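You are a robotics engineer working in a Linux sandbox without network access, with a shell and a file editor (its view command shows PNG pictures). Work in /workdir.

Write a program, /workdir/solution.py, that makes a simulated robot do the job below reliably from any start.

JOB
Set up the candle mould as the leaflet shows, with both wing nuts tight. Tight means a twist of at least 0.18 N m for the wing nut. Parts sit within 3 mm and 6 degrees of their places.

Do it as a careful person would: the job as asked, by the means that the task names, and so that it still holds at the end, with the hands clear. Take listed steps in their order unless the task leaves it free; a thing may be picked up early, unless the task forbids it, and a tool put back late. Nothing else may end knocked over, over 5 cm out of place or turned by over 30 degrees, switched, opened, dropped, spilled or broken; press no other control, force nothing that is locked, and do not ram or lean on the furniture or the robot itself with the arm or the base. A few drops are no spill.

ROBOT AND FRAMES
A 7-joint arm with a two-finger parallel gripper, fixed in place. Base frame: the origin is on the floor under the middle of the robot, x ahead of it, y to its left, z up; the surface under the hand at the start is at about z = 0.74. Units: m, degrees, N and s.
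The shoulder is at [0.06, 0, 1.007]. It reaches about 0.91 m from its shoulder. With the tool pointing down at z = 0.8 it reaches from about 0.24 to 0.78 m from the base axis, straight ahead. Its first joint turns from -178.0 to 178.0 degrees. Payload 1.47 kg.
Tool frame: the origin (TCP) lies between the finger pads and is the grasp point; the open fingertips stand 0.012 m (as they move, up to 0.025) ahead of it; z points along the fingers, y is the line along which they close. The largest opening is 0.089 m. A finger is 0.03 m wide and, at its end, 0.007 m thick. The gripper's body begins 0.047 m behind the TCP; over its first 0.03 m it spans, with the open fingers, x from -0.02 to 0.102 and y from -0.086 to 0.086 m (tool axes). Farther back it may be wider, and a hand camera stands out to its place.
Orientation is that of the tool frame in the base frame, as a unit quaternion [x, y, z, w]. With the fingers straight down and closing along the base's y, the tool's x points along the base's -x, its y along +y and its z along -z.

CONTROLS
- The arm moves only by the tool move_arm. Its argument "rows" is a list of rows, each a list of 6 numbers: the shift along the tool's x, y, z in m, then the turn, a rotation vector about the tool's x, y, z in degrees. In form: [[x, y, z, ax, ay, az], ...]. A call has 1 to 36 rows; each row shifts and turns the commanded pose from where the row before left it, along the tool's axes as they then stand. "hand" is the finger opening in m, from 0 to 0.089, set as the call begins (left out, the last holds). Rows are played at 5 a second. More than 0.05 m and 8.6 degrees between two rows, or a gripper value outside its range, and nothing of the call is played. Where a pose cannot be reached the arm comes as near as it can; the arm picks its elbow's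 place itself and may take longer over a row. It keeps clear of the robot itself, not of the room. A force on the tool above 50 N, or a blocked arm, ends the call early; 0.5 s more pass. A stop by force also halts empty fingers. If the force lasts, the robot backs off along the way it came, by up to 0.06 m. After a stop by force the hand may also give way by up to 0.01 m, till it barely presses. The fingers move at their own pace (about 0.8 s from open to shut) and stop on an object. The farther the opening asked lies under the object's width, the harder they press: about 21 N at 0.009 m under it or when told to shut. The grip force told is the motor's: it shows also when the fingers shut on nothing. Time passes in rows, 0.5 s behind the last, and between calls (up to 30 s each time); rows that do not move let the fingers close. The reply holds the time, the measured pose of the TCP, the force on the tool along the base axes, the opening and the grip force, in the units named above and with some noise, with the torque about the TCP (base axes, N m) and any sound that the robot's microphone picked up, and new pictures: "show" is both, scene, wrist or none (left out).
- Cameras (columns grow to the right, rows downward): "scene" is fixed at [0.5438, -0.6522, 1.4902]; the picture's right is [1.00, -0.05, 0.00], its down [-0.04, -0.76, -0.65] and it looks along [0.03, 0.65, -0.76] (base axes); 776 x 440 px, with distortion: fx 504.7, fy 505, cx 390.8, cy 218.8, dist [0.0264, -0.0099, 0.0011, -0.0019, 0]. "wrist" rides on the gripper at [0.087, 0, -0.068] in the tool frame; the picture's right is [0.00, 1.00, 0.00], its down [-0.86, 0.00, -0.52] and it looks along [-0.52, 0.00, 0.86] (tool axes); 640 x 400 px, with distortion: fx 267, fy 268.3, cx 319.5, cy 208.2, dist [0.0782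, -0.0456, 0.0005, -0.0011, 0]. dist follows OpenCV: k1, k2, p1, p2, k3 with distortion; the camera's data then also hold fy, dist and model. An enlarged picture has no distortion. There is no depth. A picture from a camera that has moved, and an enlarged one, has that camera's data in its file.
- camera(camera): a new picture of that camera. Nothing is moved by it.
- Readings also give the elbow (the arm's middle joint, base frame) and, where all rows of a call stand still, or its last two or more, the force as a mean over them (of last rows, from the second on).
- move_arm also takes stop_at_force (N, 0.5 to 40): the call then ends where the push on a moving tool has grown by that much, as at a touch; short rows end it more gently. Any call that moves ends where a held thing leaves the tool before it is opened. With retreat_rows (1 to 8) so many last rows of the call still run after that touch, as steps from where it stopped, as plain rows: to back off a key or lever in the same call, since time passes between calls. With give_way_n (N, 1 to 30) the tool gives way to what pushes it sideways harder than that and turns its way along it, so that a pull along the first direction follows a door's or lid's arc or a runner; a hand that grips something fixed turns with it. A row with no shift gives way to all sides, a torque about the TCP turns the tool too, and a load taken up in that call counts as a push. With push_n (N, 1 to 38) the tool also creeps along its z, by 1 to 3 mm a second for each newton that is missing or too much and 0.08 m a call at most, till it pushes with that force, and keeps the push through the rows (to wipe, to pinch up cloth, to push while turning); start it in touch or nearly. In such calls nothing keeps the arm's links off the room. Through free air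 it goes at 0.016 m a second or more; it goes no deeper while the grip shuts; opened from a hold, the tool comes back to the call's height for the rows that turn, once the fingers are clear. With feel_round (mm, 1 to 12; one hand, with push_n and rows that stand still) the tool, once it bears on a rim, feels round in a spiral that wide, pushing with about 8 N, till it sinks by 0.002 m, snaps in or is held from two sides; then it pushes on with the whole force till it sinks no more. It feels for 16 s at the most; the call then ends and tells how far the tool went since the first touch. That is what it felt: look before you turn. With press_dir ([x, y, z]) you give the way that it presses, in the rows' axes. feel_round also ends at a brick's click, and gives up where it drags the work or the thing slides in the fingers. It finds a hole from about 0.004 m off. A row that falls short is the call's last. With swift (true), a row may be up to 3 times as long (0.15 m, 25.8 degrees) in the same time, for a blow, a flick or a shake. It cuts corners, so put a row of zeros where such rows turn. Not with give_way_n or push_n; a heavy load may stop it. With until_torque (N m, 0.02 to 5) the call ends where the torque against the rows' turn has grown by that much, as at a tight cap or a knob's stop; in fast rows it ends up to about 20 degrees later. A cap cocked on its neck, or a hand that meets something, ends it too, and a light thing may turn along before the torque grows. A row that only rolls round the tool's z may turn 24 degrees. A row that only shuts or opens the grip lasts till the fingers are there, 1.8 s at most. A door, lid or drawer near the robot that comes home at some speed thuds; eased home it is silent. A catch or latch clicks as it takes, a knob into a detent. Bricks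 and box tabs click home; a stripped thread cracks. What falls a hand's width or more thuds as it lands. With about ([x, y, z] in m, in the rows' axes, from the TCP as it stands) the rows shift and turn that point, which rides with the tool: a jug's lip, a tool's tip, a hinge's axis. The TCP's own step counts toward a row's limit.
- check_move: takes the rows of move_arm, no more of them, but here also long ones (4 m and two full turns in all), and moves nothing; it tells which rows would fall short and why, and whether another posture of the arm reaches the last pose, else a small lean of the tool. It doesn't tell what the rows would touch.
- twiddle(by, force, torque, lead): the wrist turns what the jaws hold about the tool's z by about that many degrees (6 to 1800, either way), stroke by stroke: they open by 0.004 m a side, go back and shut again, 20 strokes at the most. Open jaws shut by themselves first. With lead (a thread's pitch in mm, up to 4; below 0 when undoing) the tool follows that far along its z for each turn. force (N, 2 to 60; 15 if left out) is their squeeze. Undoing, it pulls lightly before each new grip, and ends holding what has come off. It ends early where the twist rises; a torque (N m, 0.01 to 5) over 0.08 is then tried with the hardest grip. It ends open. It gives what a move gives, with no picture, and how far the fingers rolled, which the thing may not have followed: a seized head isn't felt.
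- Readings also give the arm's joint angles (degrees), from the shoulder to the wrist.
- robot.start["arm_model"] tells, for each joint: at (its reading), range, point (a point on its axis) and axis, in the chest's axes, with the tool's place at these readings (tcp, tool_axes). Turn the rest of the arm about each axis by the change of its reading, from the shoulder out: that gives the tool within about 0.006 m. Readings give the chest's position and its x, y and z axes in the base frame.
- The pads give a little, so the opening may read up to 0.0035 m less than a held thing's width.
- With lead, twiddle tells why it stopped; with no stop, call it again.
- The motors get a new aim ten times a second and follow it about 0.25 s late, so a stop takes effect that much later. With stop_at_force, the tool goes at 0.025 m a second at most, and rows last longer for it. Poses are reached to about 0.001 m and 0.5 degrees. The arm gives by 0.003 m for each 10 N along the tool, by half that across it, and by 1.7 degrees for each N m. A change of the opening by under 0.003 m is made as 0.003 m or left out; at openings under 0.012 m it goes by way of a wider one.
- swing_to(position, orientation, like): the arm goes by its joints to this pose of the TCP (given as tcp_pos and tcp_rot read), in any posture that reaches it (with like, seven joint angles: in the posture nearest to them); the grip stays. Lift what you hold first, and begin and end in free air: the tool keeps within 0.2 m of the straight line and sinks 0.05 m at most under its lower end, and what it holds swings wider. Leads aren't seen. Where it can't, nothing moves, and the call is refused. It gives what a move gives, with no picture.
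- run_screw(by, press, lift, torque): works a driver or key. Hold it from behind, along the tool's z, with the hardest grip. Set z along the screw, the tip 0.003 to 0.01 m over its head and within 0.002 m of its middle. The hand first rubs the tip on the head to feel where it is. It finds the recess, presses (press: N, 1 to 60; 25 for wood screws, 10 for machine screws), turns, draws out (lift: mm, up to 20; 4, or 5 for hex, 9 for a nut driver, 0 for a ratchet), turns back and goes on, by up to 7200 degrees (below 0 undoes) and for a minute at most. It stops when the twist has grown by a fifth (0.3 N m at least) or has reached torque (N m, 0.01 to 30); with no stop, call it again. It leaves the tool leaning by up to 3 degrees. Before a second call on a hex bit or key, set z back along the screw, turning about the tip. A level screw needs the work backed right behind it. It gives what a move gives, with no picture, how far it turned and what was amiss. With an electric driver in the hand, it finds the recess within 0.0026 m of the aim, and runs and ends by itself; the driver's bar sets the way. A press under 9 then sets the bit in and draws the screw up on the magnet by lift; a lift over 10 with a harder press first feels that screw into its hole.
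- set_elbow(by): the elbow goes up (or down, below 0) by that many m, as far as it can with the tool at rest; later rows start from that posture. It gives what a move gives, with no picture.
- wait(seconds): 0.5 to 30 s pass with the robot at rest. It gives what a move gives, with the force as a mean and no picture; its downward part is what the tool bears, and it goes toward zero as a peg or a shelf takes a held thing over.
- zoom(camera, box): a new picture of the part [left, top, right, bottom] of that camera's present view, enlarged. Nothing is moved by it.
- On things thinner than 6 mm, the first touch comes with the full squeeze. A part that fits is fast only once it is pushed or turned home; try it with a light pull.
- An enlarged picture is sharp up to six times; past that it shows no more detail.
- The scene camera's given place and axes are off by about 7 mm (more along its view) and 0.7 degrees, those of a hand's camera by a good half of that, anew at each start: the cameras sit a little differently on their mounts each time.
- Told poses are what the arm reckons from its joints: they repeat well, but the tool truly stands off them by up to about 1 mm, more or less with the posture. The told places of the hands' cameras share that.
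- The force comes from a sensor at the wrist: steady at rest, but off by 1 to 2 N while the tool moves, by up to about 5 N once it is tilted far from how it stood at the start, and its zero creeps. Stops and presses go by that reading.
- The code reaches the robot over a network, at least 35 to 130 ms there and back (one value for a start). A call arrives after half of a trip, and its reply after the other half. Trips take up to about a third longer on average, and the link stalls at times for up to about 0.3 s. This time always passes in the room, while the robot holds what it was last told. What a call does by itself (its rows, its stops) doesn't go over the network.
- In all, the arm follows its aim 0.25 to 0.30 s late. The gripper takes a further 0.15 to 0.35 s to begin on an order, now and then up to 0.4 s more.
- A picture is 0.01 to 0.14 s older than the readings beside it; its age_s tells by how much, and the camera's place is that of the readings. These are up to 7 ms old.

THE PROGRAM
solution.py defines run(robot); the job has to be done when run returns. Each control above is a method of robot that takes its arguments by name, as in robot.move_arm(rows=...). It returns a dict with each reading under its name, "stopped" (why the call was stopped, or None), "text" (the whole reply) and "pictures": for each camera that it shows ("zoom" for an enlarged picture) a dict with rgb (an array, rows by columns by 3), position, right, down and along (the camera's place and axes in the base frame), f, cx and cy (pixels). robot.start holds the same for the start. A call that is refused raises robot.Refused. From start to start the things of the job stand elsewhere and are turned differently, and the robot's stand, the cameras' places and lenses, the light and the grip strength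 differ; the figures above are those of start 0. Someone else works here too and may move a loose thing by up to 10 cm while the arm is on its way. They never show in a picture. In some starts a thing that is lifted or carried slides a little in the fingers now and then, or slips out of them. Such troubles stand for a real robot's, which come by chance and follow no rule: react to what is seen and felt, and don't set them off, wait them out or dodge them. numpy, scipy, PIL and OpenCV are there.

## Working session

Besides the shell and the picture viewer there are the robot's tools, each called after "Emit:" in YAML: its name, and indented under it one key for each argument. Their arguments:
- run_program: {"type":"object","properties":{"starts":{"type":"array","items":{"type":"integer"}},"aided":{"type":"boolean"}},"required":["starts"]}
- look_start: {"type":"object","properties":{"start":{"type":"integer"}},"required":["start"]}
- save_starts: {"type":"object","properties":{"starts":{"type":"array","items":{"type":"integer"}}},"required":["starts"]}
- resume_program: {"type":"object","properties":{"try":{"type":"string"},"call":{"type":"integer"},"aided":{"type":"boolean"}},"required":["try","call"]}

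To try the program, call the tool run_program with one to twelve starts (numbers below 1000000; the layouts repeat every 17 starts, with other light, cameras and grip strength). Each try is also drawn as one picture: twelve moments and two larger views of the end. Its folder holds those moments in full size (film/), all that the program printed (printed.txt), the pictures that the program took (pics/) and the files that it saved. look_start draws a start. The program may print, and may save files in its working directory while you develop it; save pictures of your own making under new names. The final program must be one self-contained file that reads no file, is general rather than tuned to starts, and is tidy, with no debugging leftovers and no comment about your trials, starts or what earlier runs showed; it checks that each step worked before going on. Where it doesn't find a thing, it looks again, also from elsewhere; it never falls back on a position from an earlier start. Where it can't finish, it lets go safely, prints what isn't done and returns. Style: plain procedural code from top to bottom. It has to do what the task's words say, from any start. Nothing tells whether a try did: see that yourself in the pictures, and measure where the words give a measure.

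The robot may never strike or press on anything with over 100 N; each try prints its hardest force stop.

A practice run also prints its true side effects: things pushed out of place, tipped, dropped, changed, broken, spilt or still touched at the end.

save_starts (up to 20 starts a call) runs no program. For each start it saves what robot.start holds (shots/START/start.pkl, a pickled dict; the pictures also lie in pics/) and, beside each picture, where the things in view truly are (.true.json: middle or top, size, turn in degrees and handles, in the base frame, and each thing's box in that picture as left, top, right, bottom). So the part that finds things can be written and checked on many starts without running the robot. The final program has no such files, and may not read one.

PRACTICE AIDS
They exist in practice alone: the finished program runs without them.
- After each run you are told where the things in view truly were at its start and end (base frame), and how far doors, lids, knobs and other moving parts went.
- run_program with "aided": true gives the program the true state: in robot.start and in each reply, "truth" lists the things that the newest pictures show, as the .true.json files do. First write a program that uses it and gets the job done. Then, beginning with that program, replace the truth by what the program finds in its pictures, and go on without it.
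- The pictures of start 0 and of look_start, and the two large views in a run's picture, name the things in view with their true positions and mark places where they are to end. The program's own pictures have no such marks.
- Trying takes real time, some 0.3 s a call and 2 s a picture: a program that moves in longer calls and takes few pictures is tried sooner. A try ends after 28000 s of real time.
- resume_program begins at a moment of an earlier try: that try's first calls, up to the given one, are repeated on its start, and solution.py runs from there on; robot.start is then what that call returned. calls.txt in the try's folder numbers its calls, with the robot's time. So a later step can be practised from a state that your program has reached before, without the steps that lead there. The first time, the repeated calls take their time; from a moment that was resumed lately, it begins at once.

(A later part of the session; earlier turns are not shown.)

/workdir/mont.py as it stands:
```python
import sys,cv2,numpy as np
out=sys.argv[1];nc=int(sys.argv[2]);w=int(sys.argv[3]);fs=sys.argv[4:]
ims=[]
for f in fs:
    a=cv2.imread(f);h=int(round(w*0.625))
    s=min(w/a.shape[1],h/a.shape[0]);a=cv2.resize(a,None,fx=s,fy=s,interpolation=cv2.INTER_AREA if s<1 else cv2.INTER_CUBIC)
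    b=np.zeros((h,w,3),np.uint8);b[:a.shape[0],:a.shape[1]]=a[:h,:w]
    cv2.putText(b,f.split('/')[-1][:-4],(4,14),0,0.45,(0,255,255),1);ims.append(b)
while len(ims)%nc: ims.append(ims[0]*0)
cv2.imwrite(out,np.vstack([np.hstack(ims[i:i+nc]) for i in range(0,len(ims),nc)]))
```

View /workdir/pics/m.png

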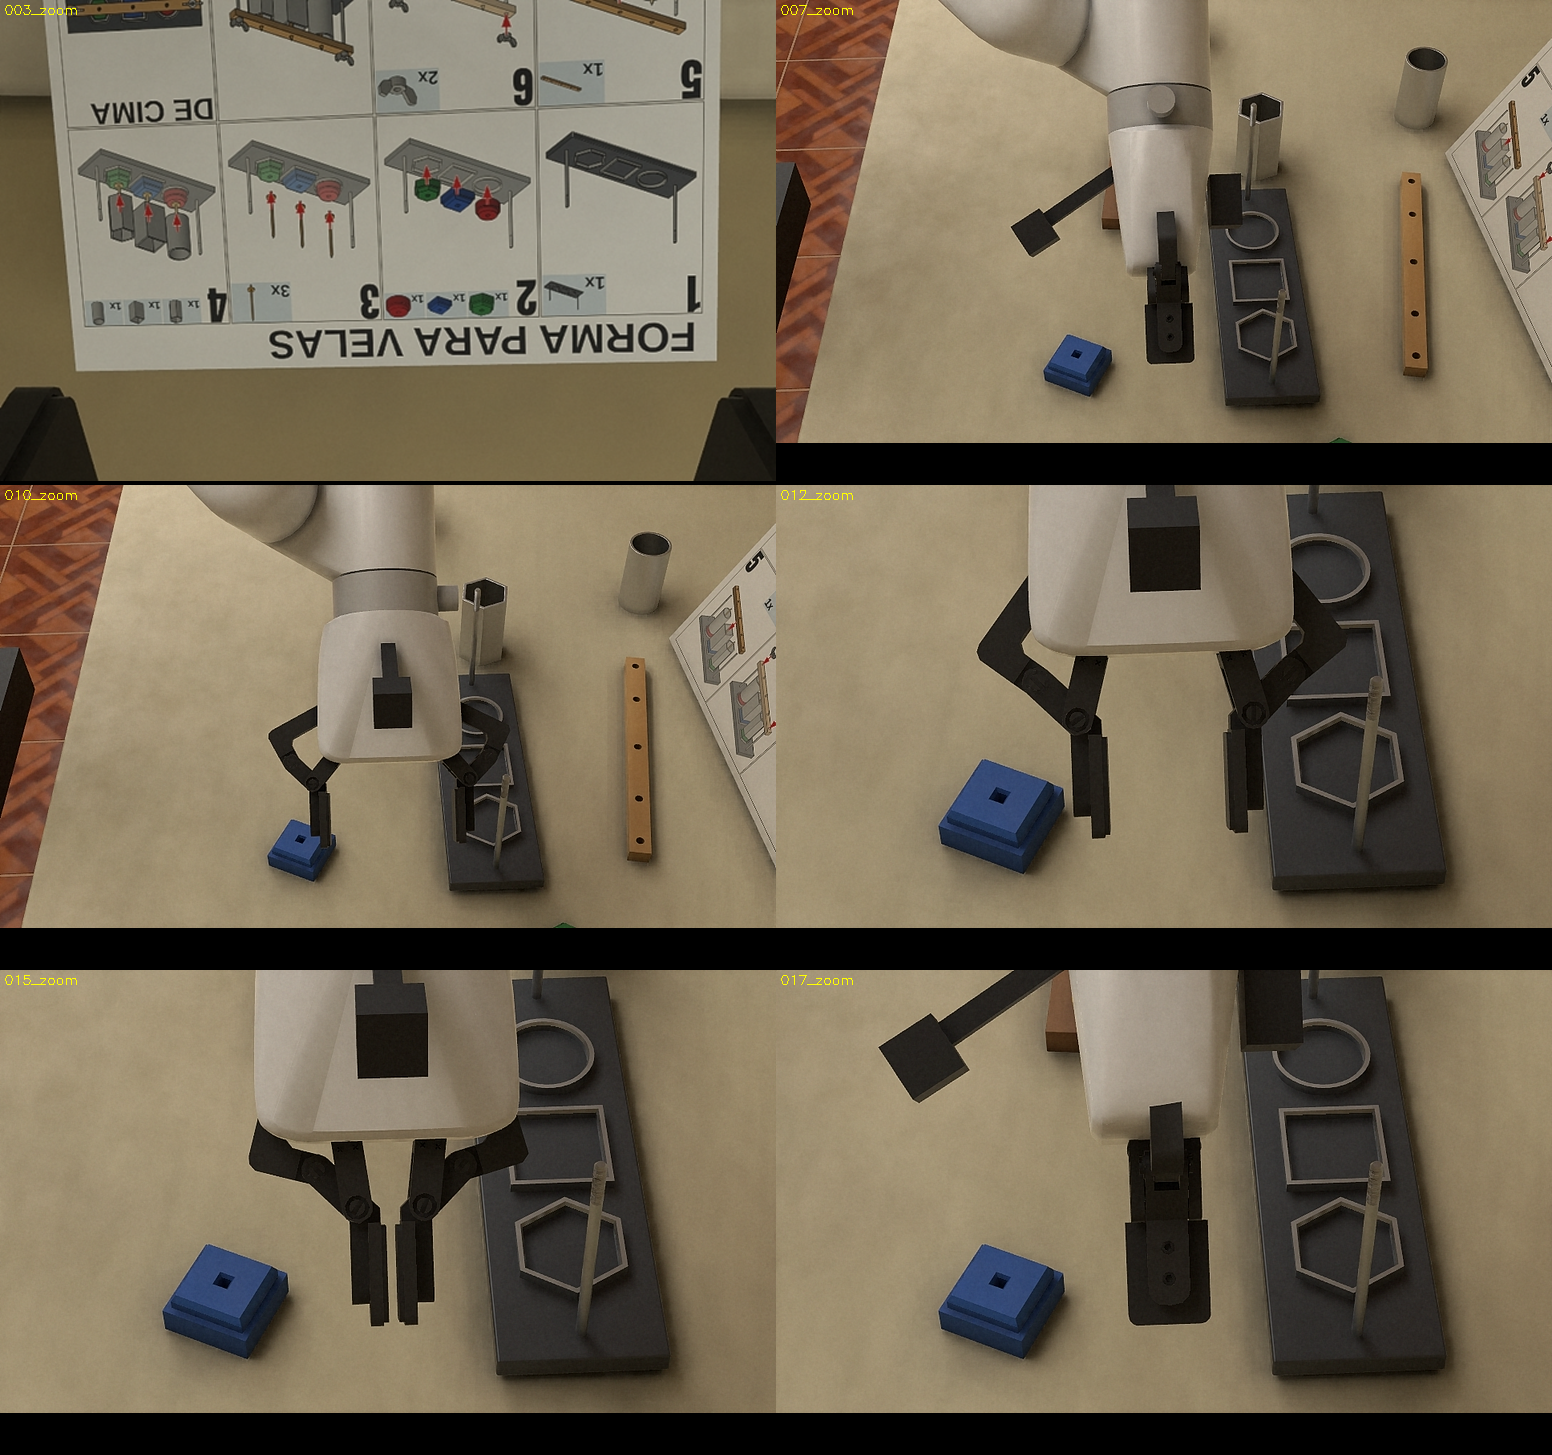

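```bash
cd /workdir
cat > lib0.py <<'E'
import numpy as np, cv2, pickle
from scipy.spatial.transform import Rotation as Rot
def rz(a): return Rot.from_euler('z',a,degrees=True).as_matrix()
def ry(a): return Rot.from_euler('y',a,degrees=True).as_matrix()
def rx(a): return Rot.from_euler('x',a,degrees=True).as_matrix()
def down(yaw): return rz(yaw)@np.diag([1.,-1.,-1.])
S={'pics':[]}
def pose():
    r=S['r']; return np.array(r['tcp_pos']),Rot.from_quat(r['tcp_rot']).as_matrix()
def rows_to(p0,R0,p,R,step=0.04,turn=7.5):
    rv=Rot.from_matrix(R0.T@R).as_rotvec()
    n=int(max(1,np.ceil(np.linalg.norm(p-p0)/step),np.ceil(np.degrees(np.linalg.norm(rv))/turn)))
    rows=[];Rc=R0
    for i in range(n):
        rows.append([float(v) for v in (*(Rc.T@(p-p0)/n),*np.degrees(rv/n))]);Rc=Rc@Rot.from_rotvec(rv/n).as_matrix()
    return rows
def report(tag,p,R):
    q,Q=pose();r=S['r']
    print(tag,np.round(p,4),'err',((q-p)*1e3).round(1),np.degrees(Rot.from_matrix(Q@R.T).as_rotvec()).round(2),r['stopped'],r['ft_force'],r['gripper_width'],r['grip_force'],[int(a) for a in r['joint angles']])
def go(p,R,step=0.04,still=0,**kw):
    p=np.array(p,float)
    rows=rows_to(*S['cmd'],p,R,step)+[[0.]*6]*still
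    while rows:
        S['r']=S['robot'].move_arm(rows=rows[:36],**kw);rows=rows[36:]
        if S['r']['stopped']: break
    S['cmd']=pose() if S['r']['stopped'] else (p,R)
    report('go',p,R)
    return S['r']
def swing(p,R,like=None):
    kw={} if like is None else dict(like=like)
    S['r']=S['robot'].swing_to(position=[float(v) for v in p],orientation=[float(v) for v in Rot.from_matrix(R).as_quat()],**kw)
    S['cmd']=(np.array(p,float),R);report('swing',np.array(p),R)
def init(robot):
    S['robot']=robot;S['r']=robot.start;S['cmd']=pose()
CAMP=np.array([0.087,0,-0.068]);CAMA=np.array([-0.52,0,0.855])
def snap(tag,box,cam='wrist'):
    r=S['robot'].zoom(camera=cam,box=box);c=dict(r['pictures']['zoom']);c['tag']=tag;c['tool']=pose();c['keys']=list(r);c['text']=r['text'];S['pics'].append(c)
def view(t,R,d):
    t=np.array(t,float)
    go(t-R@(CAMP+CAMA*d),R,still=2)
def dump(): pickle.dump(S['pics'],open('pics.pkl','wb'))
E
cat lib0.py > solution.py; cat >> solution.py <<'E'
def run(robot):
    init(robot)
    swing([0.5,0,1.05],down(0),[0,0,0,100,0,78,0])
    B=[0.655,0,0.78]
    for y in (0,-45,-90,-135,-90,0,45,90,135):
        go([0.6,0,1.0],down(y));view(B,down(y),0.36);snap('base',[160,88,480,288] if y in(0,135,-135) else [128,68,512,308])
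    def around(tag,t,d,box,yaws,top=0.98):
        for y in yaws:
            p=np.array(t)-down(y)@(CAMP+CAMA*d)
            go([*S['cmd'][0][:2],top],S['cmd'][1]);go([*p[:2],top],down(y));view(t,down(y),d);snap(tag,box)
    box=[250,164,390,252]
    around('pins',[0.531,0.17,0.79],0.24,[200,133,440,283],(135,45,-45,-135))
    around('hextube',[0.673,0.188,0.79],0.25,[224,148,416,268],(-135,-45,45,135))
    around('sqtube',[0.599,0.434,0.79],0.25,[224,148,416,268],(135,60,-30,-100))
    around('sqseal',[0.481,-0.086,0.752],0.22,box,(-90,0,90,135))
    around('nut1',[0.514,-0.195,0.748],0.16,[266,175,374,242],(124,34,-56,-146))
    around('rseal',[0.644,-0.338,0.752],0.2,box,(-135,-45,45,120))
    around('hexseal',[0.705,-0.207,0.752],0.22,box,(120,45,-45,-135))
    around('bridge',[0.812,0.023,0.754],0.36,[160,88,480,288],(-150,-120))
    dump()
E
```

```text
(no output)
```

Emit:
run_program:
  starts: [0]
  aided: true

```text
start 0: the program ran to its end; ended at 199 s after 148 calls; force stops 0; side effects: none; picture: runs/006_start0/film.png
truly, at the start (base frame, m): round seal middle [0.644, -0.338, 0.752], turned -49.0 degrees; round mould tube middle [0.863, 0.264, 0.78], turned -135.0 degrees; wick pin middle [0.536, 0.219, 0.797], turned 85.0 degrees; square seal middle [0.481, -0.086, 0.752], turned -27.0 degrees; square mould tube middle [0.599, 0.434, 0.78], turned 152.0 degrees; wick pin middle [0.531, 0.17, 0.797], turned 85.0 degrees; six-sided seal middle [0.705, -0.207, 0.752], turned 88.0 degrees; six-sided mould tube middle [0.673, 0.188, 0.78], turned 22.0 degrees; wick pin middle [0.527, 0.12, 0.797], turned 85.0 degrees; wick bridge middle [0.812, 0.023, 0.747], turned -100.0 degrees; wing nut middle [0.551, -0.304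, 0.748], turned 125.0 degrees; wing nut middle [0.514, -0.195, 0.748], turned 124.0 degrees; mould base middle [0.655, 0.0, 0.81], turned -90.0 degrees; pin block middle [0.531, 0.17, 0.748], turned -95.0 degrees
truly, at the end (base frame, m): round seal middle [0.644, -0.338, 0.752], turned -49.0 degrees; round mould tube middle [0.863, 0.264, 0.78], turned -135.0 degrees; wick pin middle [0.536, 0.219, 0.797], turned 85.0 degrees; square seal middle [0.481, -0.086, 0.752], turned -27.0 degrees; square mould tube middle [0.598, 0.433, 0.78], turned 154.0 degrees; wick pin middle [0.531, 0.17, 0.797], turned 85.0 degrees; six-sided seal middle [0.705, -0.207, 0.752], turned 88.0 degrees; six-sided mould tube middle [0.673, 0.188, 0.78], turned 22.0 degrees; wick pin middle [0.527, 0.12, 0.797], turned 85.0 degrees; wick bridge middle [0.812, 0.023, 0.747], turned -100.0 degrees; wing nut middle [0.551, -0.304, 0.748], turned 125.0 degrees; wing nut middle [0.514, -0.195, 0.748], turned 124.0 degrees; pin block middle [0.531, 0.17, 0.748], turned -95.0 degrees
 0.0887 0.0 [12, 76, 106, 54, -88, 110, -116]
go [ 0.6913 -0.1833  0.98  ] err [-256.4  746.4   -5.7] [ 0.33 -0.89 65.27] None [-0.3, 0.5, 0.3] 0.0887 0.0 [31, 74, 103, 43, -88, 109, -108]
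go [ 0.6913 -0.1833  0.8721] err [-254.8  747.6   -5.5] [ 0.43 -0.95 65.16] None [0.1, 0.0, 0.3] 0.0887 0.1 [23, 86, 102, 59, -93, 102, -102]
go [ 0.6913 -0.1833  0.98  ] err [-255.8  745.3   -5.4] [ 0.43 -0.95 65.16] None [-0.3, -0.1, 0.6] 0.0887 0.2 [31, 73, 102, 43, -87, 109, -107]
go [ 0.7244 -0.1876  0.98  ] err [-279.3  765.2   -5.8] [-0.1  -1.44 95.37] None [-0.2, 0.2, -0.1] 0.0887 0.1 [51, 60, 19, 25, -17, 94, -80]
go [ 0.7244 -0.1876  0.8721] err [-277.6  766.7   -6.3] [-3.000e-02 -1.270e+00  9.537e+01] None [0.0, 0.0, 0.3] 0.0887 0.0 [44, 55, 24, 54, -20, 73, -75]
go [ 0.7244 -0.1876  0.98  ] err [-279.7  765.4   -6.1] [ 7.000e-02 -1.510e+00  9.548e+01] None [0.0, 0.3, -0.1] 0.0887 0.2 [51, 60, 22, 25, -19, 94, -79]
go [ 0.7244 -0.2264  0.98  ] err [-277.1  803.7   -6.4] [ -1.21  -2.   177.7 ] None [0.2, 0.1, 0.3] 0.0887 0.0 [52, 62, 20, 20, -18, 96, -73]
go [ 0.7244 -0.2264  0.8721] err [-274.8  805.6   -6.4] [ -1.21  -2.   177.7 ] None [0.1, 0.3, 0.3] 0.0887 0.1 [46, 54, 18, 54, -15, 72, -70]
go [ 0.7244 -0.2264  0.98  ] err [-276.7  804.1   -7.6] [ -1.05  -2.07 177.7 ] None [0.2, 0.0, -0.7] 0.0887 0.0 [51, 59, 17, 26, -15, 93, -73]
go [ 0.6856 -0.2264  0.98  ] err [-232.1  801.9   -6.6] [   2.02    0.69 -107.41] None [-0.1, 0.1, 0.2] 0.0887 0.0 [52, 62, 14, 21, -13, 95, -59]
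go [ 0.6856 -0.2264  0.8721] err [-230.6  804.7   -7.1] [   2.02    0.69 -107.41] None [0.0, 0.1, 0.1] 0.0887 0.0 [46, 54, 19, 53, -16, 71, -55]
go [ 0.6856 -0.2264  0.98  ] err [-233.   802.1   -7.2] [   1.97    0.82 -107.25] None [0.0, 0.3, -0.3] 0.0887 0.0 [50, 58, 18, 28, -15, 92, -58]
go [ 0.7252 -0.0271  0.98  ] err [-254.2  590.2   -7.8] [  1.9    0.37 -94.  ] None [0.2, 0.2, -0.5] 0.0887 0.0 [50, 62, 18, 21, -16, 95, -58]
go [ 0.7252 -0.0271  0.9938] err [-255.2  588.8  -15.1] [  2.05   0.28 -94.  ] None [0.0, 0.0, 0.0] 0.0887 0.1 [50, 59, 15, 25, -13, 94, -59]
go [ 0.7252 -0.0271  0.98  ] err [-253.9  588.1  -15.4] [  1.8    0.22 -94.  ] None [0.1, 0.2, 0.2] 0.0887 0.1 [48, 55, 16, 35, -13, 88, -58]
go [ 0.7619 -0.0638  0.98  ] err [-329.4  590.8  -16.8] [  2.15   0.65 -94.07] None [0.1, 0.1, 0.2] 0.0887 0.1 [39, 36, 23, 69, -14, 74, -83]
go [ 0.7619 -0.0638  0.9938] err [-330.   591.5  -16.5] [  2.15   0.65 -94.18] None [0.0, 0.1, 0.1] 0.0887 0.1 [39, 36, 23, 67, -14, 76, -83]
```

```bash
cd /workdir; cut -c1-170 runs/006_start0/printed.txt | head -52; python3 -c "
import pickle
P=pickle.load(open('runs/006_start0/pics.pkl','rb'));print(P[0]['keys'],P[0]['text'],P[0]['rgb'].shape)"
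```

```text
swing [0.5  0.   1.05] err [ 0.4  0.3 -0.4] [-0.11  0.    0.34] None [-0.1, -0.1, 0.1] 0.0887 0.1 [0, -7, 0, 111, 0, 75, 0]
go [0.6 0.  1. ] err [-0.8 -0.3  1. ] [ 0.   -0.11  0.23] None [0.1, 0.0, 0.2] 0.0887 0.2 [0, 12, 0, 96, 0, 71, 0]
go [0.7552 0.     1.0198] err [-24.2   0.1  -2.9] [0.   0.   0.23] None [0.0, 0.0, -0.4] 0.0887 0.0 [0, 53, 0, 28, 0, 98, 0]
go [0.6 0.  1. ] err [-23.1  -0.5  -3.3] [-0.09 -0.21 -0.18] None [0.1, -0.1, 0.1] 0.0887 0.0 [5, 7, -5, 102, 0, 69, 44]
go [ 0.7259 -0.0709  1.0198] err [-23.6  -0.4  -2.1] [-0.04 -0.11 -0.03] None [-0.3, -0.1, 0.1] 0.0887 0.1 [-2, 38, -7, 54, 4, 87, 36]
go [0.6 0.  1. ] err [-23.9  -1.1  -3.1] [-0.16 -0.   -0.16] None [-0.5, -0.1, -0.2] 0.0887 0.1 [10, 8, -11, 102, 1, 69, 88]
go [ 0.655  -0.1002  1.0198] err [-23.4  -0.7  -3.1] [ 0.  0. -0.] None [0.0, -0.1, 0.0] 0.0887 0.1 [2, 21, -15, 81, 5, 77, 76]
go [0.6 0.  1. ] err [-24.1  -1.1  -1.7] [-0.32 -0.13 -0.08] None [-0.3, -0.2, 0.2] 0.0887 0.1 [15, 8, -16, 102, 2, 69, 133]
go [ 0.5841 -0.0709  1.0198] err [-23.7  -0.7  -2.6] [-0.21 -0.09  0.03] None [-0.1, -0.1, 0.0] 0.0887 0.1 [10, 5, -19, 102, 1, 72, 125]
go [0.6 0.  1. ] err [-22.8   0.2  -2.5] [-0.16 -0.   -0.16] None [-0.2, -0.1, 0.1] 0.0887 0.0 [12, 8, -13, 102, 1, 69, 88]
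go [ 0.655  -0.1002  1.0198] err [-23.7  -0.7  -1.9] [-0.16 -0.   -0.16] None [-0.2, -0.1, 0.0] 0.0887 0.3 [3, 21, -17, 81, 6, 78, 76]
go [0.6 0.  1. ] err [-23.7  -0.4  -2.3] [-0.11 -0.23  0.  ] None [0.0, -0.1, 0.1] 0.0887 0.1 [4, 7, -4, 102, 0, 69, 0]
go [0.7552 0.     1.0198] err [-23.8  -0.6  -2.6] [ 0.    0.   -0.11] None [0.0, 0.0, -0.1] 0.0887 0.2 [0, 54, -3, 26, 3, 98, 0]
go [0.6 0.  1. ] err [-23.9  -1.   -2.4] [-0.19  0.17  0.03] None [0.2, 0.0, 0.3] 0.0887 0.0 [-1, 7, 1, 102, 0, 69, -44]
go [0.7259 0.0709 1.0198] err [-23.3  -0.2  -2.6] [-0.11 -0.04  0.03] None [0.1, -0.1, 0.0] 0.0887 0.0 [5, 38, 0, 53, 0, 87, -38]
go [0.6 0.  1. ] err [-23.8  -0.4  -2.3] [-0.16  0.    0.  ] None [0.2, 0.0, -0.2] 0.0887 0.2 [-4, 7, 4, 102, 0, 69, -89]
go [0.655  0.1002 1.0198] err [-23.7  -0.1  -1.8] [-0.16  0.    0.  ] None [0.2, 0.0, 0.4] 0.0887 0.1 [3, 20, 8, 81, -3, 77, -78]
go [0.6 0.  1. ] err [-24.2  -0.6  -2.2] [ 0.11 -0.04 -0.13] None [0.2, 0.0, -0.1] 0.0887 0.1 [-8, 7, 9, 102, -1, 69, -134]
go [0.5841 0.0709 1.0198] err [-24.3  -0.5  -2.4] [ 0.04  0.11 -0.18] None [0.0, -0.1, 0.0] 0.0887 0.2 [-4, 5, 12, 102, -1, 72, -125]
go [0.5841 0.0709 0.98  ] err [-24.   -0.5  -1.6] [ 0.04  0.11 -0.18] None [0.1, 0.0, -0.1] 0.0887 0.0 [-4, 6, 12, 107, -1, 66, -125]
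go [0.5043 0.1967 0.98  ] err [-24.9  -0.   -1.9] [-0.04 -0.11 -0.03] None [-0.1, 0.0, 0.0] 0.0887 0.1 [4, -1, 20, 117, 0, 64, -110]
go [0.5043 0.1967 0.9272] err [-24.   -0.2  -1.7] [-0.04 -0.11 -0.13] None [0.0, 0.0, 0.0] 0.0887 0.1 [4, 1, 20, 122, 0, 56, -109]
go [0.5043 0.1967 0.98  ] err [-24.4  -0.5  -1.8] [-0.04 -0.11 -0.13] None [0.1, -0.1, -0.1] 0.0887 0.1 [4, -1, 20, 116, 0, 64, -110]
go [0.5577 0.1967 0.98  ] err [-23.8  -0.4  -2.5] [-0.11 -0.04  0.03] None [0.1, -0.2, 0.0] 0.0887 0.1 [6, 8, 16, 105, -2, 66, -20]
go [0.5577 0.1967 0.9272] err [-24.2  -0.6  -2. ] [-0.11 -0.04  0.03] None [0.1, -0.1, 0.1] 0.0887 0.1 [6, 10, 16, 111, -3, 58, -19]
go [0.5577 0.1967 0.98  ] err [-24.6  -0.9  -2.3] [-0.11 -0.04  0.03] None [0.0, -0.1, -0.1] 0.0887 0.0 [6, 8, 16, 105, -2, 66, -20]
go [0.5577 0.1433 0.98  ] err [-23.9   0.2  -1.7] [0.04 0.11 0.08] None [0.0, 0.0, 0.2] 0.0887 0.1 [7, 4, 9, 109, 0, 65, 62]
go [0.5577 0.1433 0.9272] err [-23.8   0.   -2.4] [0.04 0.11 0.08] None [0.1, -0.1, 0.2] 0.0887 0.0 [7, 7, 9, 115, -1, 57, 62]
go [0.5577 0.1433 0.98  ] err [-24.3   0.   -2.3] [0.04 0.11 0.08] None [0.0, 0.1, 0.0] 0.0887 0.1 [7, 4, 9, 109, 0, 65, 62]
go [0.5043 0.1433 0.98  ] err [-24.1   0.2  -2.5] [ 0.04 -0.11 -0.23] None [0.0, -0.1, 0.0] 0.0887 0.0 [8, -5, 10, 121, 1, 64, 153]
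go [0.5043 0.1433 0.9272] err [-23.9   0.   -1.9] [ 0.04 -0.11  0.03] None [0.0, 0.0, 0.0] 0.0887 0.1 [8, -2, 10, 126, 0, 55, 153]
go [0.5043 0.1433 0.98  ] err [-23.8   0.2  -1.4] [ 0.15 -0.06  0.03] None [0.1, -0.2, 0.2] 0.0887 0.1 [7, -5, 10, 120, 1, 64, 152]
go [0.6426 0.1576 0.98  ] err [-24.9   1.4  -1.9] [ 0.04 -0.11  0.03] None [0.2, 0.1, 0.0] 0.0887 0.1 [8, 21, 9, 87, -3, 71, 153]
go [0.6426 0.1576 0.9358] err [-24.5   0.6  -2.2] [ 0.04 -0.11  0.03] None [-0.1, -0.2, 0.1] 0.0887 0.1 [8, 22, 8, 92, -3, 64, 153]
go [0.6426 0.1576 0.98  ] err [-24.2   0.6  -2.6] [0.   0.   0.03] None [0.2, -0.1, -0.3] 0.0887 0.0 [8, 21, 8, 87, -3, 71, 152]
go [0.7034 0.1576 0.98  ] err [-24.6   0.8  -1.6] [0.04 0.11 0.08] None [0.2, 0.0, 0.0] 0.0887 0.0 [0, 36, 21, 65, -13, 79, 65]
go [0.7034 0.1576 0.9358] err [-24.6   1.   -2. ] [ 0.04  0.11 -0.18] None [0.2, 0.2, 0.2] 0.0887 0.0 [0, 37, 21, 72, -13, 72, 66]
go [0.7034 0.1576 0.98  ] err [-24.8   0.5  -2. ] [ 0.04  0.11 -0.18] None [0.4, 0.1, -0.1] 0.0887 0.0 [1, 36, 21, 66, -12, 79, 65]
go [0.7034 0.2184 0.98  ] err [-24.2   0.6  -2.3] [0.11 0.04 0.18] None [0.0, 0.1, 0.1] 0.0887 0.2 [0, 45, 35, 56, -24, 85, -15]
go [0.7034 0.2184 0.9358] err [-24.3   0.6  -2. ] [0.11 0.04 0.03] None [0.1, 0.2, 0.2] 0.0887 0.1 [0, 45, 35, 63, -24, 77, -13]
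go [0.7034 0.2184 0.98  ] err [-24.5   1.1  -2.8] [0.11 0.04 0.03] None [0.1, 0.1, -0.1] 0.0887 0.0 [1, 44, 34, 56, -23, 84, -15]
go [0.6426 0.2184 0.98  ] err [-25.    1.3  -1.8] [ 0.02 -0.26  0.23] None [0.1, 0.2, 0.0] 0.0887 0.0 [-17, 36, 56, 80, -30, 78, -96]
go [0.6426 0.2184 0.9358] err [-24.3   0.5  -2.3] [ 0.11 -0.04 -0.13] None [0.1, 0.2, 0.2] 0.0887 0.0 [-18, 38, 55, 85, -32, 73, -94]
go [0.6426 0.2184 0.98  ] err [-24.4   1.6  -1.4] [ 0.11 -0.04 -0.03] None [0.4, 0.4, 0.1] 0.0887 0.0 [-17, 36, 55, 80, -30, 78, -96]
go [0.5686 0.4644 0.98  ] err [-23.4  -0.5  -0.9] [ 0.11 -0.04 -0.03] None [0.1, 0.1, 0.1] 0.0887 0.0 [24, 53, 46, 46, -35, 91, -78]
go [0.5686 0.4644 0.9358] err [-23.8   1.1  -2.5] [ 0.    0.   -0.03] None [0.1, 0.0, 0.3] 0.0887 0.0 [20, 54, 49, 55, -38, 84, -75]
go [0.5686 0.4644 0.98  ] err [-23.6   0.8  -2.3] [ 0.11 -0.04 -0.03] None [0.6, -0.1, 0.2] 0.0887 0.0 [24, 53, 49, 45, -37, 91, -78]
go [0.6205 0.4712 0.98  ] err [-55.6  -3.4  -2.5] [ 0.28 -0.25 44.95] None [0.0, -0.3, 0.0] 0.0887 0.1 [35, 63, 40, 21, -35, 99, -55]
go [0.6205 0.4712 0.9358] err [-56.2  -2.6  -2.7] [ 0.6  -0.33 44.95] None [0.1, 0.0, 0.0] 0.0887 0.1 [26, 56, 40, 45, -32, 85, -50]
go [0.6205 0.4712 0.98  ] err [-56.   -2.1  -2.5] [ 0.6  -0.33 45.11] None [0.1, 0.3, -0.1] 0.0887 0.2 [34, 60, 38, 26, -32, 97, -55]
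go [0.6362 0.4125 0.98  ] err [-63.9  49.   -3.4] [  0.12  -0.61 119.92] None [0.2, 0.1, 0.2] 0.0887 0.0 [36, 59, 24, 25, -20, 95, -43]
go [0.6362 0.4125 0.9358] err [-63.8  49.9  -3.2] [  0.26  -0.64 119.92] None [0.2, -0.1, 0.2] 0.0887 0.1 [29, 54, 29, 45, -23, 84, -39]
['stopped', 'text', '2.02 times; it has an f, cx and cy of its own', 'truth', 'pictures'] 2.02 times; it has an f, cx and cy of its own (397, 640, 3)
```

```bash
cd /workdir
cat > lib0.py <<'E'
import numpy as np, cv2, pickle
from scipy.spatial.transform import Rotation as Rot
def rz(a): return Rot.from_euler('z',a,degrees=True).as_matrix()
def ry(a): return Rot.from_euler('y',a,degrees=True).as_matrix()
def rx(a): return Rot.from_euler('x',a,degrees=True).as_matrix()
def down(yaw): return rz(yaw)@np.diag([1.,-1.,-1.])
def unit(v): return v/max(np.linalg.norm(v),1e-12)
S={'pics':[]}
SH=np.array([0.06,0,1.007])
def pose():
    r=S['r']; return np.array(r['tcp_pos']),Rot.from_quat(r['tcp_rot']).as_matrix()
def wrist(p,R):
    z=R[:,2];d=p-SH;side=unit(np.cross([0,0,1.],d));n=unit(np.cross(z,side))
    return np.linalg.norm(d-0.247*z-0.076*n),np.degrees(np.arctan2(n@R[:,1]*-1,n@R[:,0]))
def rows_to(p0,R0,p,R,step=0.04,turn=7.5):
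    ax=np.cross(R0[:,2],R[:,2]);sw=unit(ax)*np.arctan2(np.linalg.norm(ax),R0[:,2]@R[:,2])
    R1=Rot.from_rotvec(sw).as_matrix()@R0;D=R1.T@R;tw=np.degrees(np.arctan2(D[1,0],D[0,0]))
    r0=wrist(p0,R0)[1];r1=r0+(wrist(p,R1)[1]-r0+180)%360-180
    tw+=360*np.round((wrist(p,R)[1]-r1-tw)/360)
    n=int(max(1,np.ceil(np.linalg.norm(p-p0)/step),np.ceil(np.hypot(np.degrees(np.linalg.norm(sw)),tw)/turn)))
    rows=[];Rc=R0
    for i in range(1,n+1):
        Rn=Rot.from_rotvec(sw*i/n).as_matrix()@R0@rz(tw*i/n)
        rows.append([float(v) for v in (*(Rc.T@(p-p0)/n),*Rot.from_matrix(Rc.T@Rn).as_rotvec(degrees=True))]);Rc=Rn
    return rows
def report(tag,p,R):
    q,Q=pose();r=S['r']
    print(tag,np.round(p,4),'err',((q-p)*1e3).round(1),np.degrees(Rot.from_matrix(Q@R.T).as_rotvec()).round(2),r['stopped'],r['ft_force'],r['gripper_width'],r['grip_force'],[int(a) for a in r['joint angles']],np.round(wrist(q,Q),3))
def go(p,R,step=0.04,still=0,**kw):
    p=np.array(p,float)
    rows=rows_to(*pose(),p,R,step)+[[0.]*6]*still
    while rows:
        S['r']=S['robot'].move_arm(rows=rows[:36],**kw);rows=rows[36:]
        if S['r']['stopped']: break
    report('go',p,R)
    return S['r']
def raw(rows,**kw):
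    p,R=pose()
    S['r']=S['robot'].move_arm(rows=[[float(v) for v in r] for r in rows],**kw);report('raw',p,R);return S['r']
def swing(p,R,like=None):
    kw={} if like is None else dict(like=like)
    S['r']=S['robot'].swing_to(position=[float(v) for v in p],orientation=[float(v) for v in Rot.from_matrix(R).as_quat()],**kw)
    report('swing',np.array(p),R)
def init(robot):
    S['robot']=robot;S['r']=robot.start
CAMP=np.array([0.087,0,-0.068]);CAMA=np.array([-0.52,0,0.855])
def snap(tag,box,cam='wrist'):
    r=S['robot'].zoom(camera=cam,box=box);c=dict(r['pictures']['zoom']);c['tag']=tag;c['tool']=pose();S['pics'].append(c)
def view(t,R,d):
    t=np.array(t,float)
    go(t-R@(CAMP+CAMA*d),R,still=2)
def dump(): pickle.dump(S['pics'],open('pics.pkl','wb'))
E
cat lib0.py > solution.py; cat >> solution.py <<'E'
def run(robot):
    init(robot)
    swing([0.5,0,1.05],down(0),[0,0,0,100,0,78,0])
    for d in (0.0003,0.0003,0.0003,0.0003,-0.0003,-0.0003,-0.0003,-0.0003,0,0): raw([[d,d,0,0,0,0]]+[[0]*6]*2)
    print(robot.check_move(rows=[[0.15,0,0,0,0,0],[0.15,0,0,0,0,0]]))
    print(robot.check_move(rows=[[0.05,0,0,0,0,0]]))
    def around(tag,t,d,box,yaws,top=0.98):
        for y in yaws:
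            p=np.array(t)-down(y)@(CAMP+CAMA*d)
            if wrist(np.array([*p[:2],max(top,p[2])]),down(y))[0]>0.64 or abs(wrist(p,down(y))[1])>165: print('skip',tag,y);continue
            go([*pose()[0][:2],max(top,pose()[0][2])],pose()[1]);go([*p[:2],max(top,p[2])],down(y));view(t,down(y),d);snap(tag,box)
    B=[0.655,0,0.78]
    around('base',B,0.32,[140,96,500,320],(-150,-110,-70,-30,30,70,110,150))
    around('baseL',[0.655,0.09,0.79],0.28,[224,148,416,268],(150,90,-45,-135))
    around('baseR',[0.655,-0.09,0.79],0.28,[224,148,416,268],(-150,-90,45,135))
    box=[250,164,390,252]
    around('pins',[0.531,0.17,0.79],0.24,[200,133,440,283],(135,45,-45,-135))
    around('hextube',[0.673,0.188,0.79],0.25,[224,148,416,268],(-135,-45,45,135))
    around('sqtube',[0.599,0.434,0.79],0.25,[224,148,416,268],(170,130,-60,-100),top=0.95)
    around('sqseal',[0.481,-0.086,0.752],0.22,box,(-90,0,90,135))
    around('nut1',[0.514,-0.195,0.748],0.16,[266,175,374,242],(124,34,-56,-146))
    around('rseal',[0.644,-0.338,0.752],0.2,box,(-135,-45,45,120),top=0.9)
    around('hexseal',[0.705,-0.207,0.752],0.22,box,(120,45,-45,-135),top=0.9)
    go([*pose()[0][:2],1.0],pose()[1])
    around('bridge',[0.812,0.023,0.754],0.36,[160,88,480,288],(-155,155))
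    go([0.6,0,1.0],down(0))
    go([0.76,0,1.0],down(0));print(S['r']['text'],list(S['r']))
    dump()
E
```

```text
(no output)
```

Emit:
run_program:
  starts: [0]

```text
start 0: the program ran to its end; ended at 270 s after 189 calls; force stops 0; side effects: none; picture: runs/007_start0/film.png
truly, at the start (base frame, m): round seal middle [0.644, -0.338, 0.752], turned -49.0 degrees; round mould tube middle [0.863, 0.264, 0.78], turned -135.0 degrees; wick pin middle [0.536, 0.219, 0.797], turned 85.0 degrees; square seal middle [0.481, -0.086, 0.752], turned -27.0 degrees; square mould tube middle [0.599, 0.434, 0.78], turned 152.0 degrees; wick pin middle [0.531, 0.17, 0.797], turned 85.0 degrees; six-sided seal middle [0.705, -0.207, 0.752], turned 88.0 degrees; six-sided mould tube middle [0.673, 0.188, 0.78], turned 22.0 degrees; wick pin middle [0.527, 0.12, 0.797], turned 85.0 degrees; wick bridge middle [0.812, 0.023, 0.747], turned -100.0 degrees; wing nut middle [0.551, -0.304, 0.748], turned 125.0 degrees; wing nut middle [0.514, -0.195, 0.748], turned 124.0 degrees; mould base middle [0.655, 0.0, 0.81], turned -90.0 degrees; pin block middle [0.531, 0.17, 0.748], turned -95.0 degrees
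truly, at the end (base frame, m): round seal middle [0.644, -0.338, 0.752], turned -49.0 degrees; round mould tube middle [0.863, 0.264, 0.78], turned -135.0 degrees; wick pin middle [0.536, 0.219, 0.797], turned 85.0 degrees; square seal middle [0.481, -0.086, 0.752], turned -27.0 degrees; square mould tube middle [0.599, 0.434, 0.78], turned 152.0 degrees; wick pin middle [0.531, 0.17, 0.797], turned 85.0 degrees; six-sided seal middle [0.705, -0.207, 0.752], turned 88.0 degrees; six-sided mould tube middle [0.673, 0.188, 0.78], turned 22.0 degrees; wick pin middle [0.527, 0.12, 0.797], turned 85.0 degrees; wick bridge middle [0.812, 0.023, 0.747], turned -100.0 degrees; wing nut middle [0.551, -0.304, 0.748], turned 125.0 degrees; wing nut middle [0.514, -0.195, 0.748], turned 124.0 degrees; mould base middle [0.655, 0.0, 0.81], turned -90.0 degrees; leaflet middle [0.998, -0.007, 0.873], turned -85.0 degrees; pin block middle [0.531, 0.17, 0.748], turned -95.0 degrees
, 0.2, 0.6] 0.0887 0.0 [-23, 52, 16, 50, -13, 77, -55] [  0.629 -60.742]
go [ 0.6856 -0.2264  0.9   ] err [ 0.5 -0.2  1.6] [-0.19  0.17  0.18] None [0.3, 0.2, 0.0] 0.0887 0.0 [-11, 44, -13, 64, 9, 72, 110] [  0.607 114.926]
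go [ 0.6856 -0.2264  0.8721] err [-0.1  0.3 -0.5] [-0.06 -0.15 -0.08] None [0.0, 0.2, 0.2] 0.0887 0.0 [-11, 45, -13, 68, 10, 67, 110] [  0.599 115.204]
go [ 0.6855 -0.2261  1.    ] err [ 0.4 -0.5 -0.1] [ 0.04 -0.11  0.11] None [0.0, 0.2, 0.5] 0.0887 0.1 [-13, 45, -13, 46, 9, 88, 111] [  0.635 115.07 ]
go [ 0.6859 -0.2266  0.9999] err [-0.5  0.   0.5] [0. 0. 0.] None [0.2, 0.2, 0.1] 0.0887 0.1 [-13, 45, -13, 46, 9, 88, 111] [  0.635 115.055]
go [ 0.7212 -0.0193  0.9938] err [ 0.5 -0.9 -0.1] [-0.3   0.29 -0.51] None [-0.1, -0.3, 0.3] 0.0887 0.0 [5, 44, -15, 48, 10, 87, 149] [  0.632 153.766]
go [ 0.7212 -0.0193  0.9938] err [-0.3  1.  -0.1] [ 0.27 -0.17  0.18] None [0.0, 0.3, 0.0] 0.0887 0.0 [5, 43, -15, 51, 10, 86, 148] [  0.629 153.232]
go [ 0.7209 -0.0183  0.9937] err [0.  0.  0.1] [0. 0. 0.] None [0.1, 0.1, 0.0] 0.0887 0.0 [5, 43, -15, 51, 10, 86, 148] [  0.629 153.232]
go [0.7212 0.0653 0.9938] err [ 0.6  0.2 -0.3] [-0.02 -0.11  0.63] None [0.2, 0.0, 0.2] 0.0887 0.1 [-9, 48, 33, 47, -24, 89, -140] [   0.633 -149.974]
go [0.7212 0.0653 0.9938] err [-0.6 -0.3  0.1] [-0.02 -0.11 -0.29] None [0.0, 0.2, 0.1] 0.0887 0.0 [-9, 47, 33, 48, -24, 89, -139] [   0.632 -149.087]
go [0.6 0.  1. ] err [-0.2 -0.2  0.1] [0.   0.11 0.  ] None [0.2, 0.1, -0.2] 0.0887 0.1 [-13, 13, 15, 95, -3, 71, 2] [ 0.523 -0.021]
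go [0.76 0.   1.  ] err [-22.1   0.4  -0.2] [ 0.11  0.23 -0.34] None [0.1, 0.1, 0.3] 0.0887 0.1 [-2, 57, 12, 24, -10, 98, 2] [0.649 0.377]
time: 269.8
tcp_pos: [0.7379, 0.0004, 0.9998]
tcp_rot: [1.0, -0.003, -0.002, -0.001]
ft_force: [0.1, 0.1, 0.3]
torque: [-0.03, 0.02, 0.01]
gripper_width: 0.0887
grip_force: 0.1
joint angles: [-2.8, 57.4, 12.0, 24.7, -10.2, 98.5, 2.6]
elbow: [0.3349, -0.0019, 1.122]
out of reach, approached as far as the arm can: row 5 (row 5: the arm is stretched; short by 0.022 m and 0.0 degrees)
joints allow a turn about the tool's z of: [180.0, -180.0]
chest position: [-0.0001, -0.0001, 1.0072]
chest axes: [[1.0, 0.0, 0.0], [0.0, 1.0, 0.0], [0.0, 0.0, 1.0]] ['stopped', 'text', 'time', 'tcp_pos', 'tcp_rot', 'ft_force', 'torque', 'gripper_width', 'grip_force', 'joint angles', 'elbow', 'out of reach, approached as far as the arm can', "joints allow a turn about the tool's z of", 'chest position', 'chest axes', 'pictures']
```

```bash
cd /workdir; cut -c1-600 runs/007_start0/printed.txt | head -13; grep skip runs/007_start0/printed.txt;  python3 mont.py pics/m.png 6 300 runs/007_start0/pics/*zoom.png
```

```text
swing [0.5  0.   1.05] err [-0.3 -0.1 -0.4] [ 0.   -0.11  0.11] None [0.1, 0.0, 0.2] 0.0887 0.1 [-1, -7, 1, 111, 0, 75, 0] [ 0.464 -0.128]
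raw [ 4.9970e-01 -1.0000e-04  1.0496e+00] err [0.1 0.3 0. ] [ 0.   -0.   -0.11] None [0.0, -0.2, 0.1] 0.0887 0.1 [-1, -7, 1, 111, 0, 75, 0] [0.465 0.026]
raw [4.9980e-01 2.0000e-04 1.0496e+00] err [ 1.1 -1.1  0.1] [0. 0. 0.] None [0.0, 0.0, 0.1] 0.0887 0.1 [-1, -7, 1, 111, 0, 75, 0] [ 0.465 -0.117]
raw [ 5.0090e-01 -9.0000e-04  1.0497e+00] err [ 0.   0.  -0.1] [0. 0. 0.] None [0.0, -0.1, 0.2] 0.0887 0.0 [-1, -7, 1, 111, 0, 75, 0] [ 0.465 -0.117]
raw [ 5.0090e-01 -9.0000e-04  1.0496e+00] err [0.  0.  0.1] [0. 0. 0.] None [0.1, -0.1, 0.3] 0.0887 0.1 [-1, -7, 1, 111, 0, 75, 0] [ 0.465 -0.117]
raw [ 5.0090e-01 -9.0000e-04  1.0497e+00] err [0. 0. 0.] [0. 0. 0.] None [0.1, 0.0, 0.2] 0.0887 0.0 [-1, -7, 1, 111, 0, 75, 0] [ 0.465 -0.117]
raw [ 5.0090e-01 -9.0000e-04  1.0497e+00] err [ 0.   0.  -0.1] [0. 0. 0.] None [0.0, 0.0, 0.2] 0.0887 0.0 [-1, -7, 1, 111, 0, 75, 0] [ 0.465 -0.117]
raw [ 5.0090e-01 -9.0000e-04  1.0496e+00] err [0. 0. 0.] [0. 0. 0.] None [0.0, 0.0, 0.1] 0.0887 0.0 [-1, -7, 1, 111, 0, 75, 0] [ 0.465 -0.117]
raw [ 5.0090e-01 -9.0000e-04  1.0496e+00] err [-1.2  1.3  0.1] [0. 0. 0.] None [-0.1, 0.0, 0.3] 0.0887 0.0 [-1, -7, 1, 111, 0, 75, 0] [0.464 0.052]
raw [4.9970e-01 4.0000e-04 1.0497e+00] err [0.1 0.  0.1] [0. 0. 0.] None [-0.2, -0.1, 0.1] 0.0887 0.0 [-1, -7, 1, 111, 0, 75, 0] [0.465 0.052]
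raw [4.9980e-01 4.0000e-04 1.0498e+00] err [ 0.   0.  -0.1] [0. 0. 0.] None [0.0, 0.0, 0.2] 0.0887 0.2 [-1, -7, 1, 111, 0, 75, 0] [0.465 0.052]
{'stopped': None, 'text': 'would fall short: row 2 (row 2: the arm is stretched; short by 0.083 m and 0.0 degrees; no clear posture reaches the last pose from here; it does with the tool turned by [0.0, -30.0, 0.0] degrees about the base axes)', 'would fall short': 'row 2 (row 2: the arm is stretched; short by 0.083 m and 0.0 degrees; no clear posture reaches the last pose from here; it does with the tool turned by [0.0, -30.0, 0.0] degrees about the base axes)', 'pictures': {}}
{'stopped': None, 'text': 'every row is in reach', 'every row is in reach': '', 'pictures': {}}
skip hextube 45
skip sqtube 130
skip hexseal -45
```

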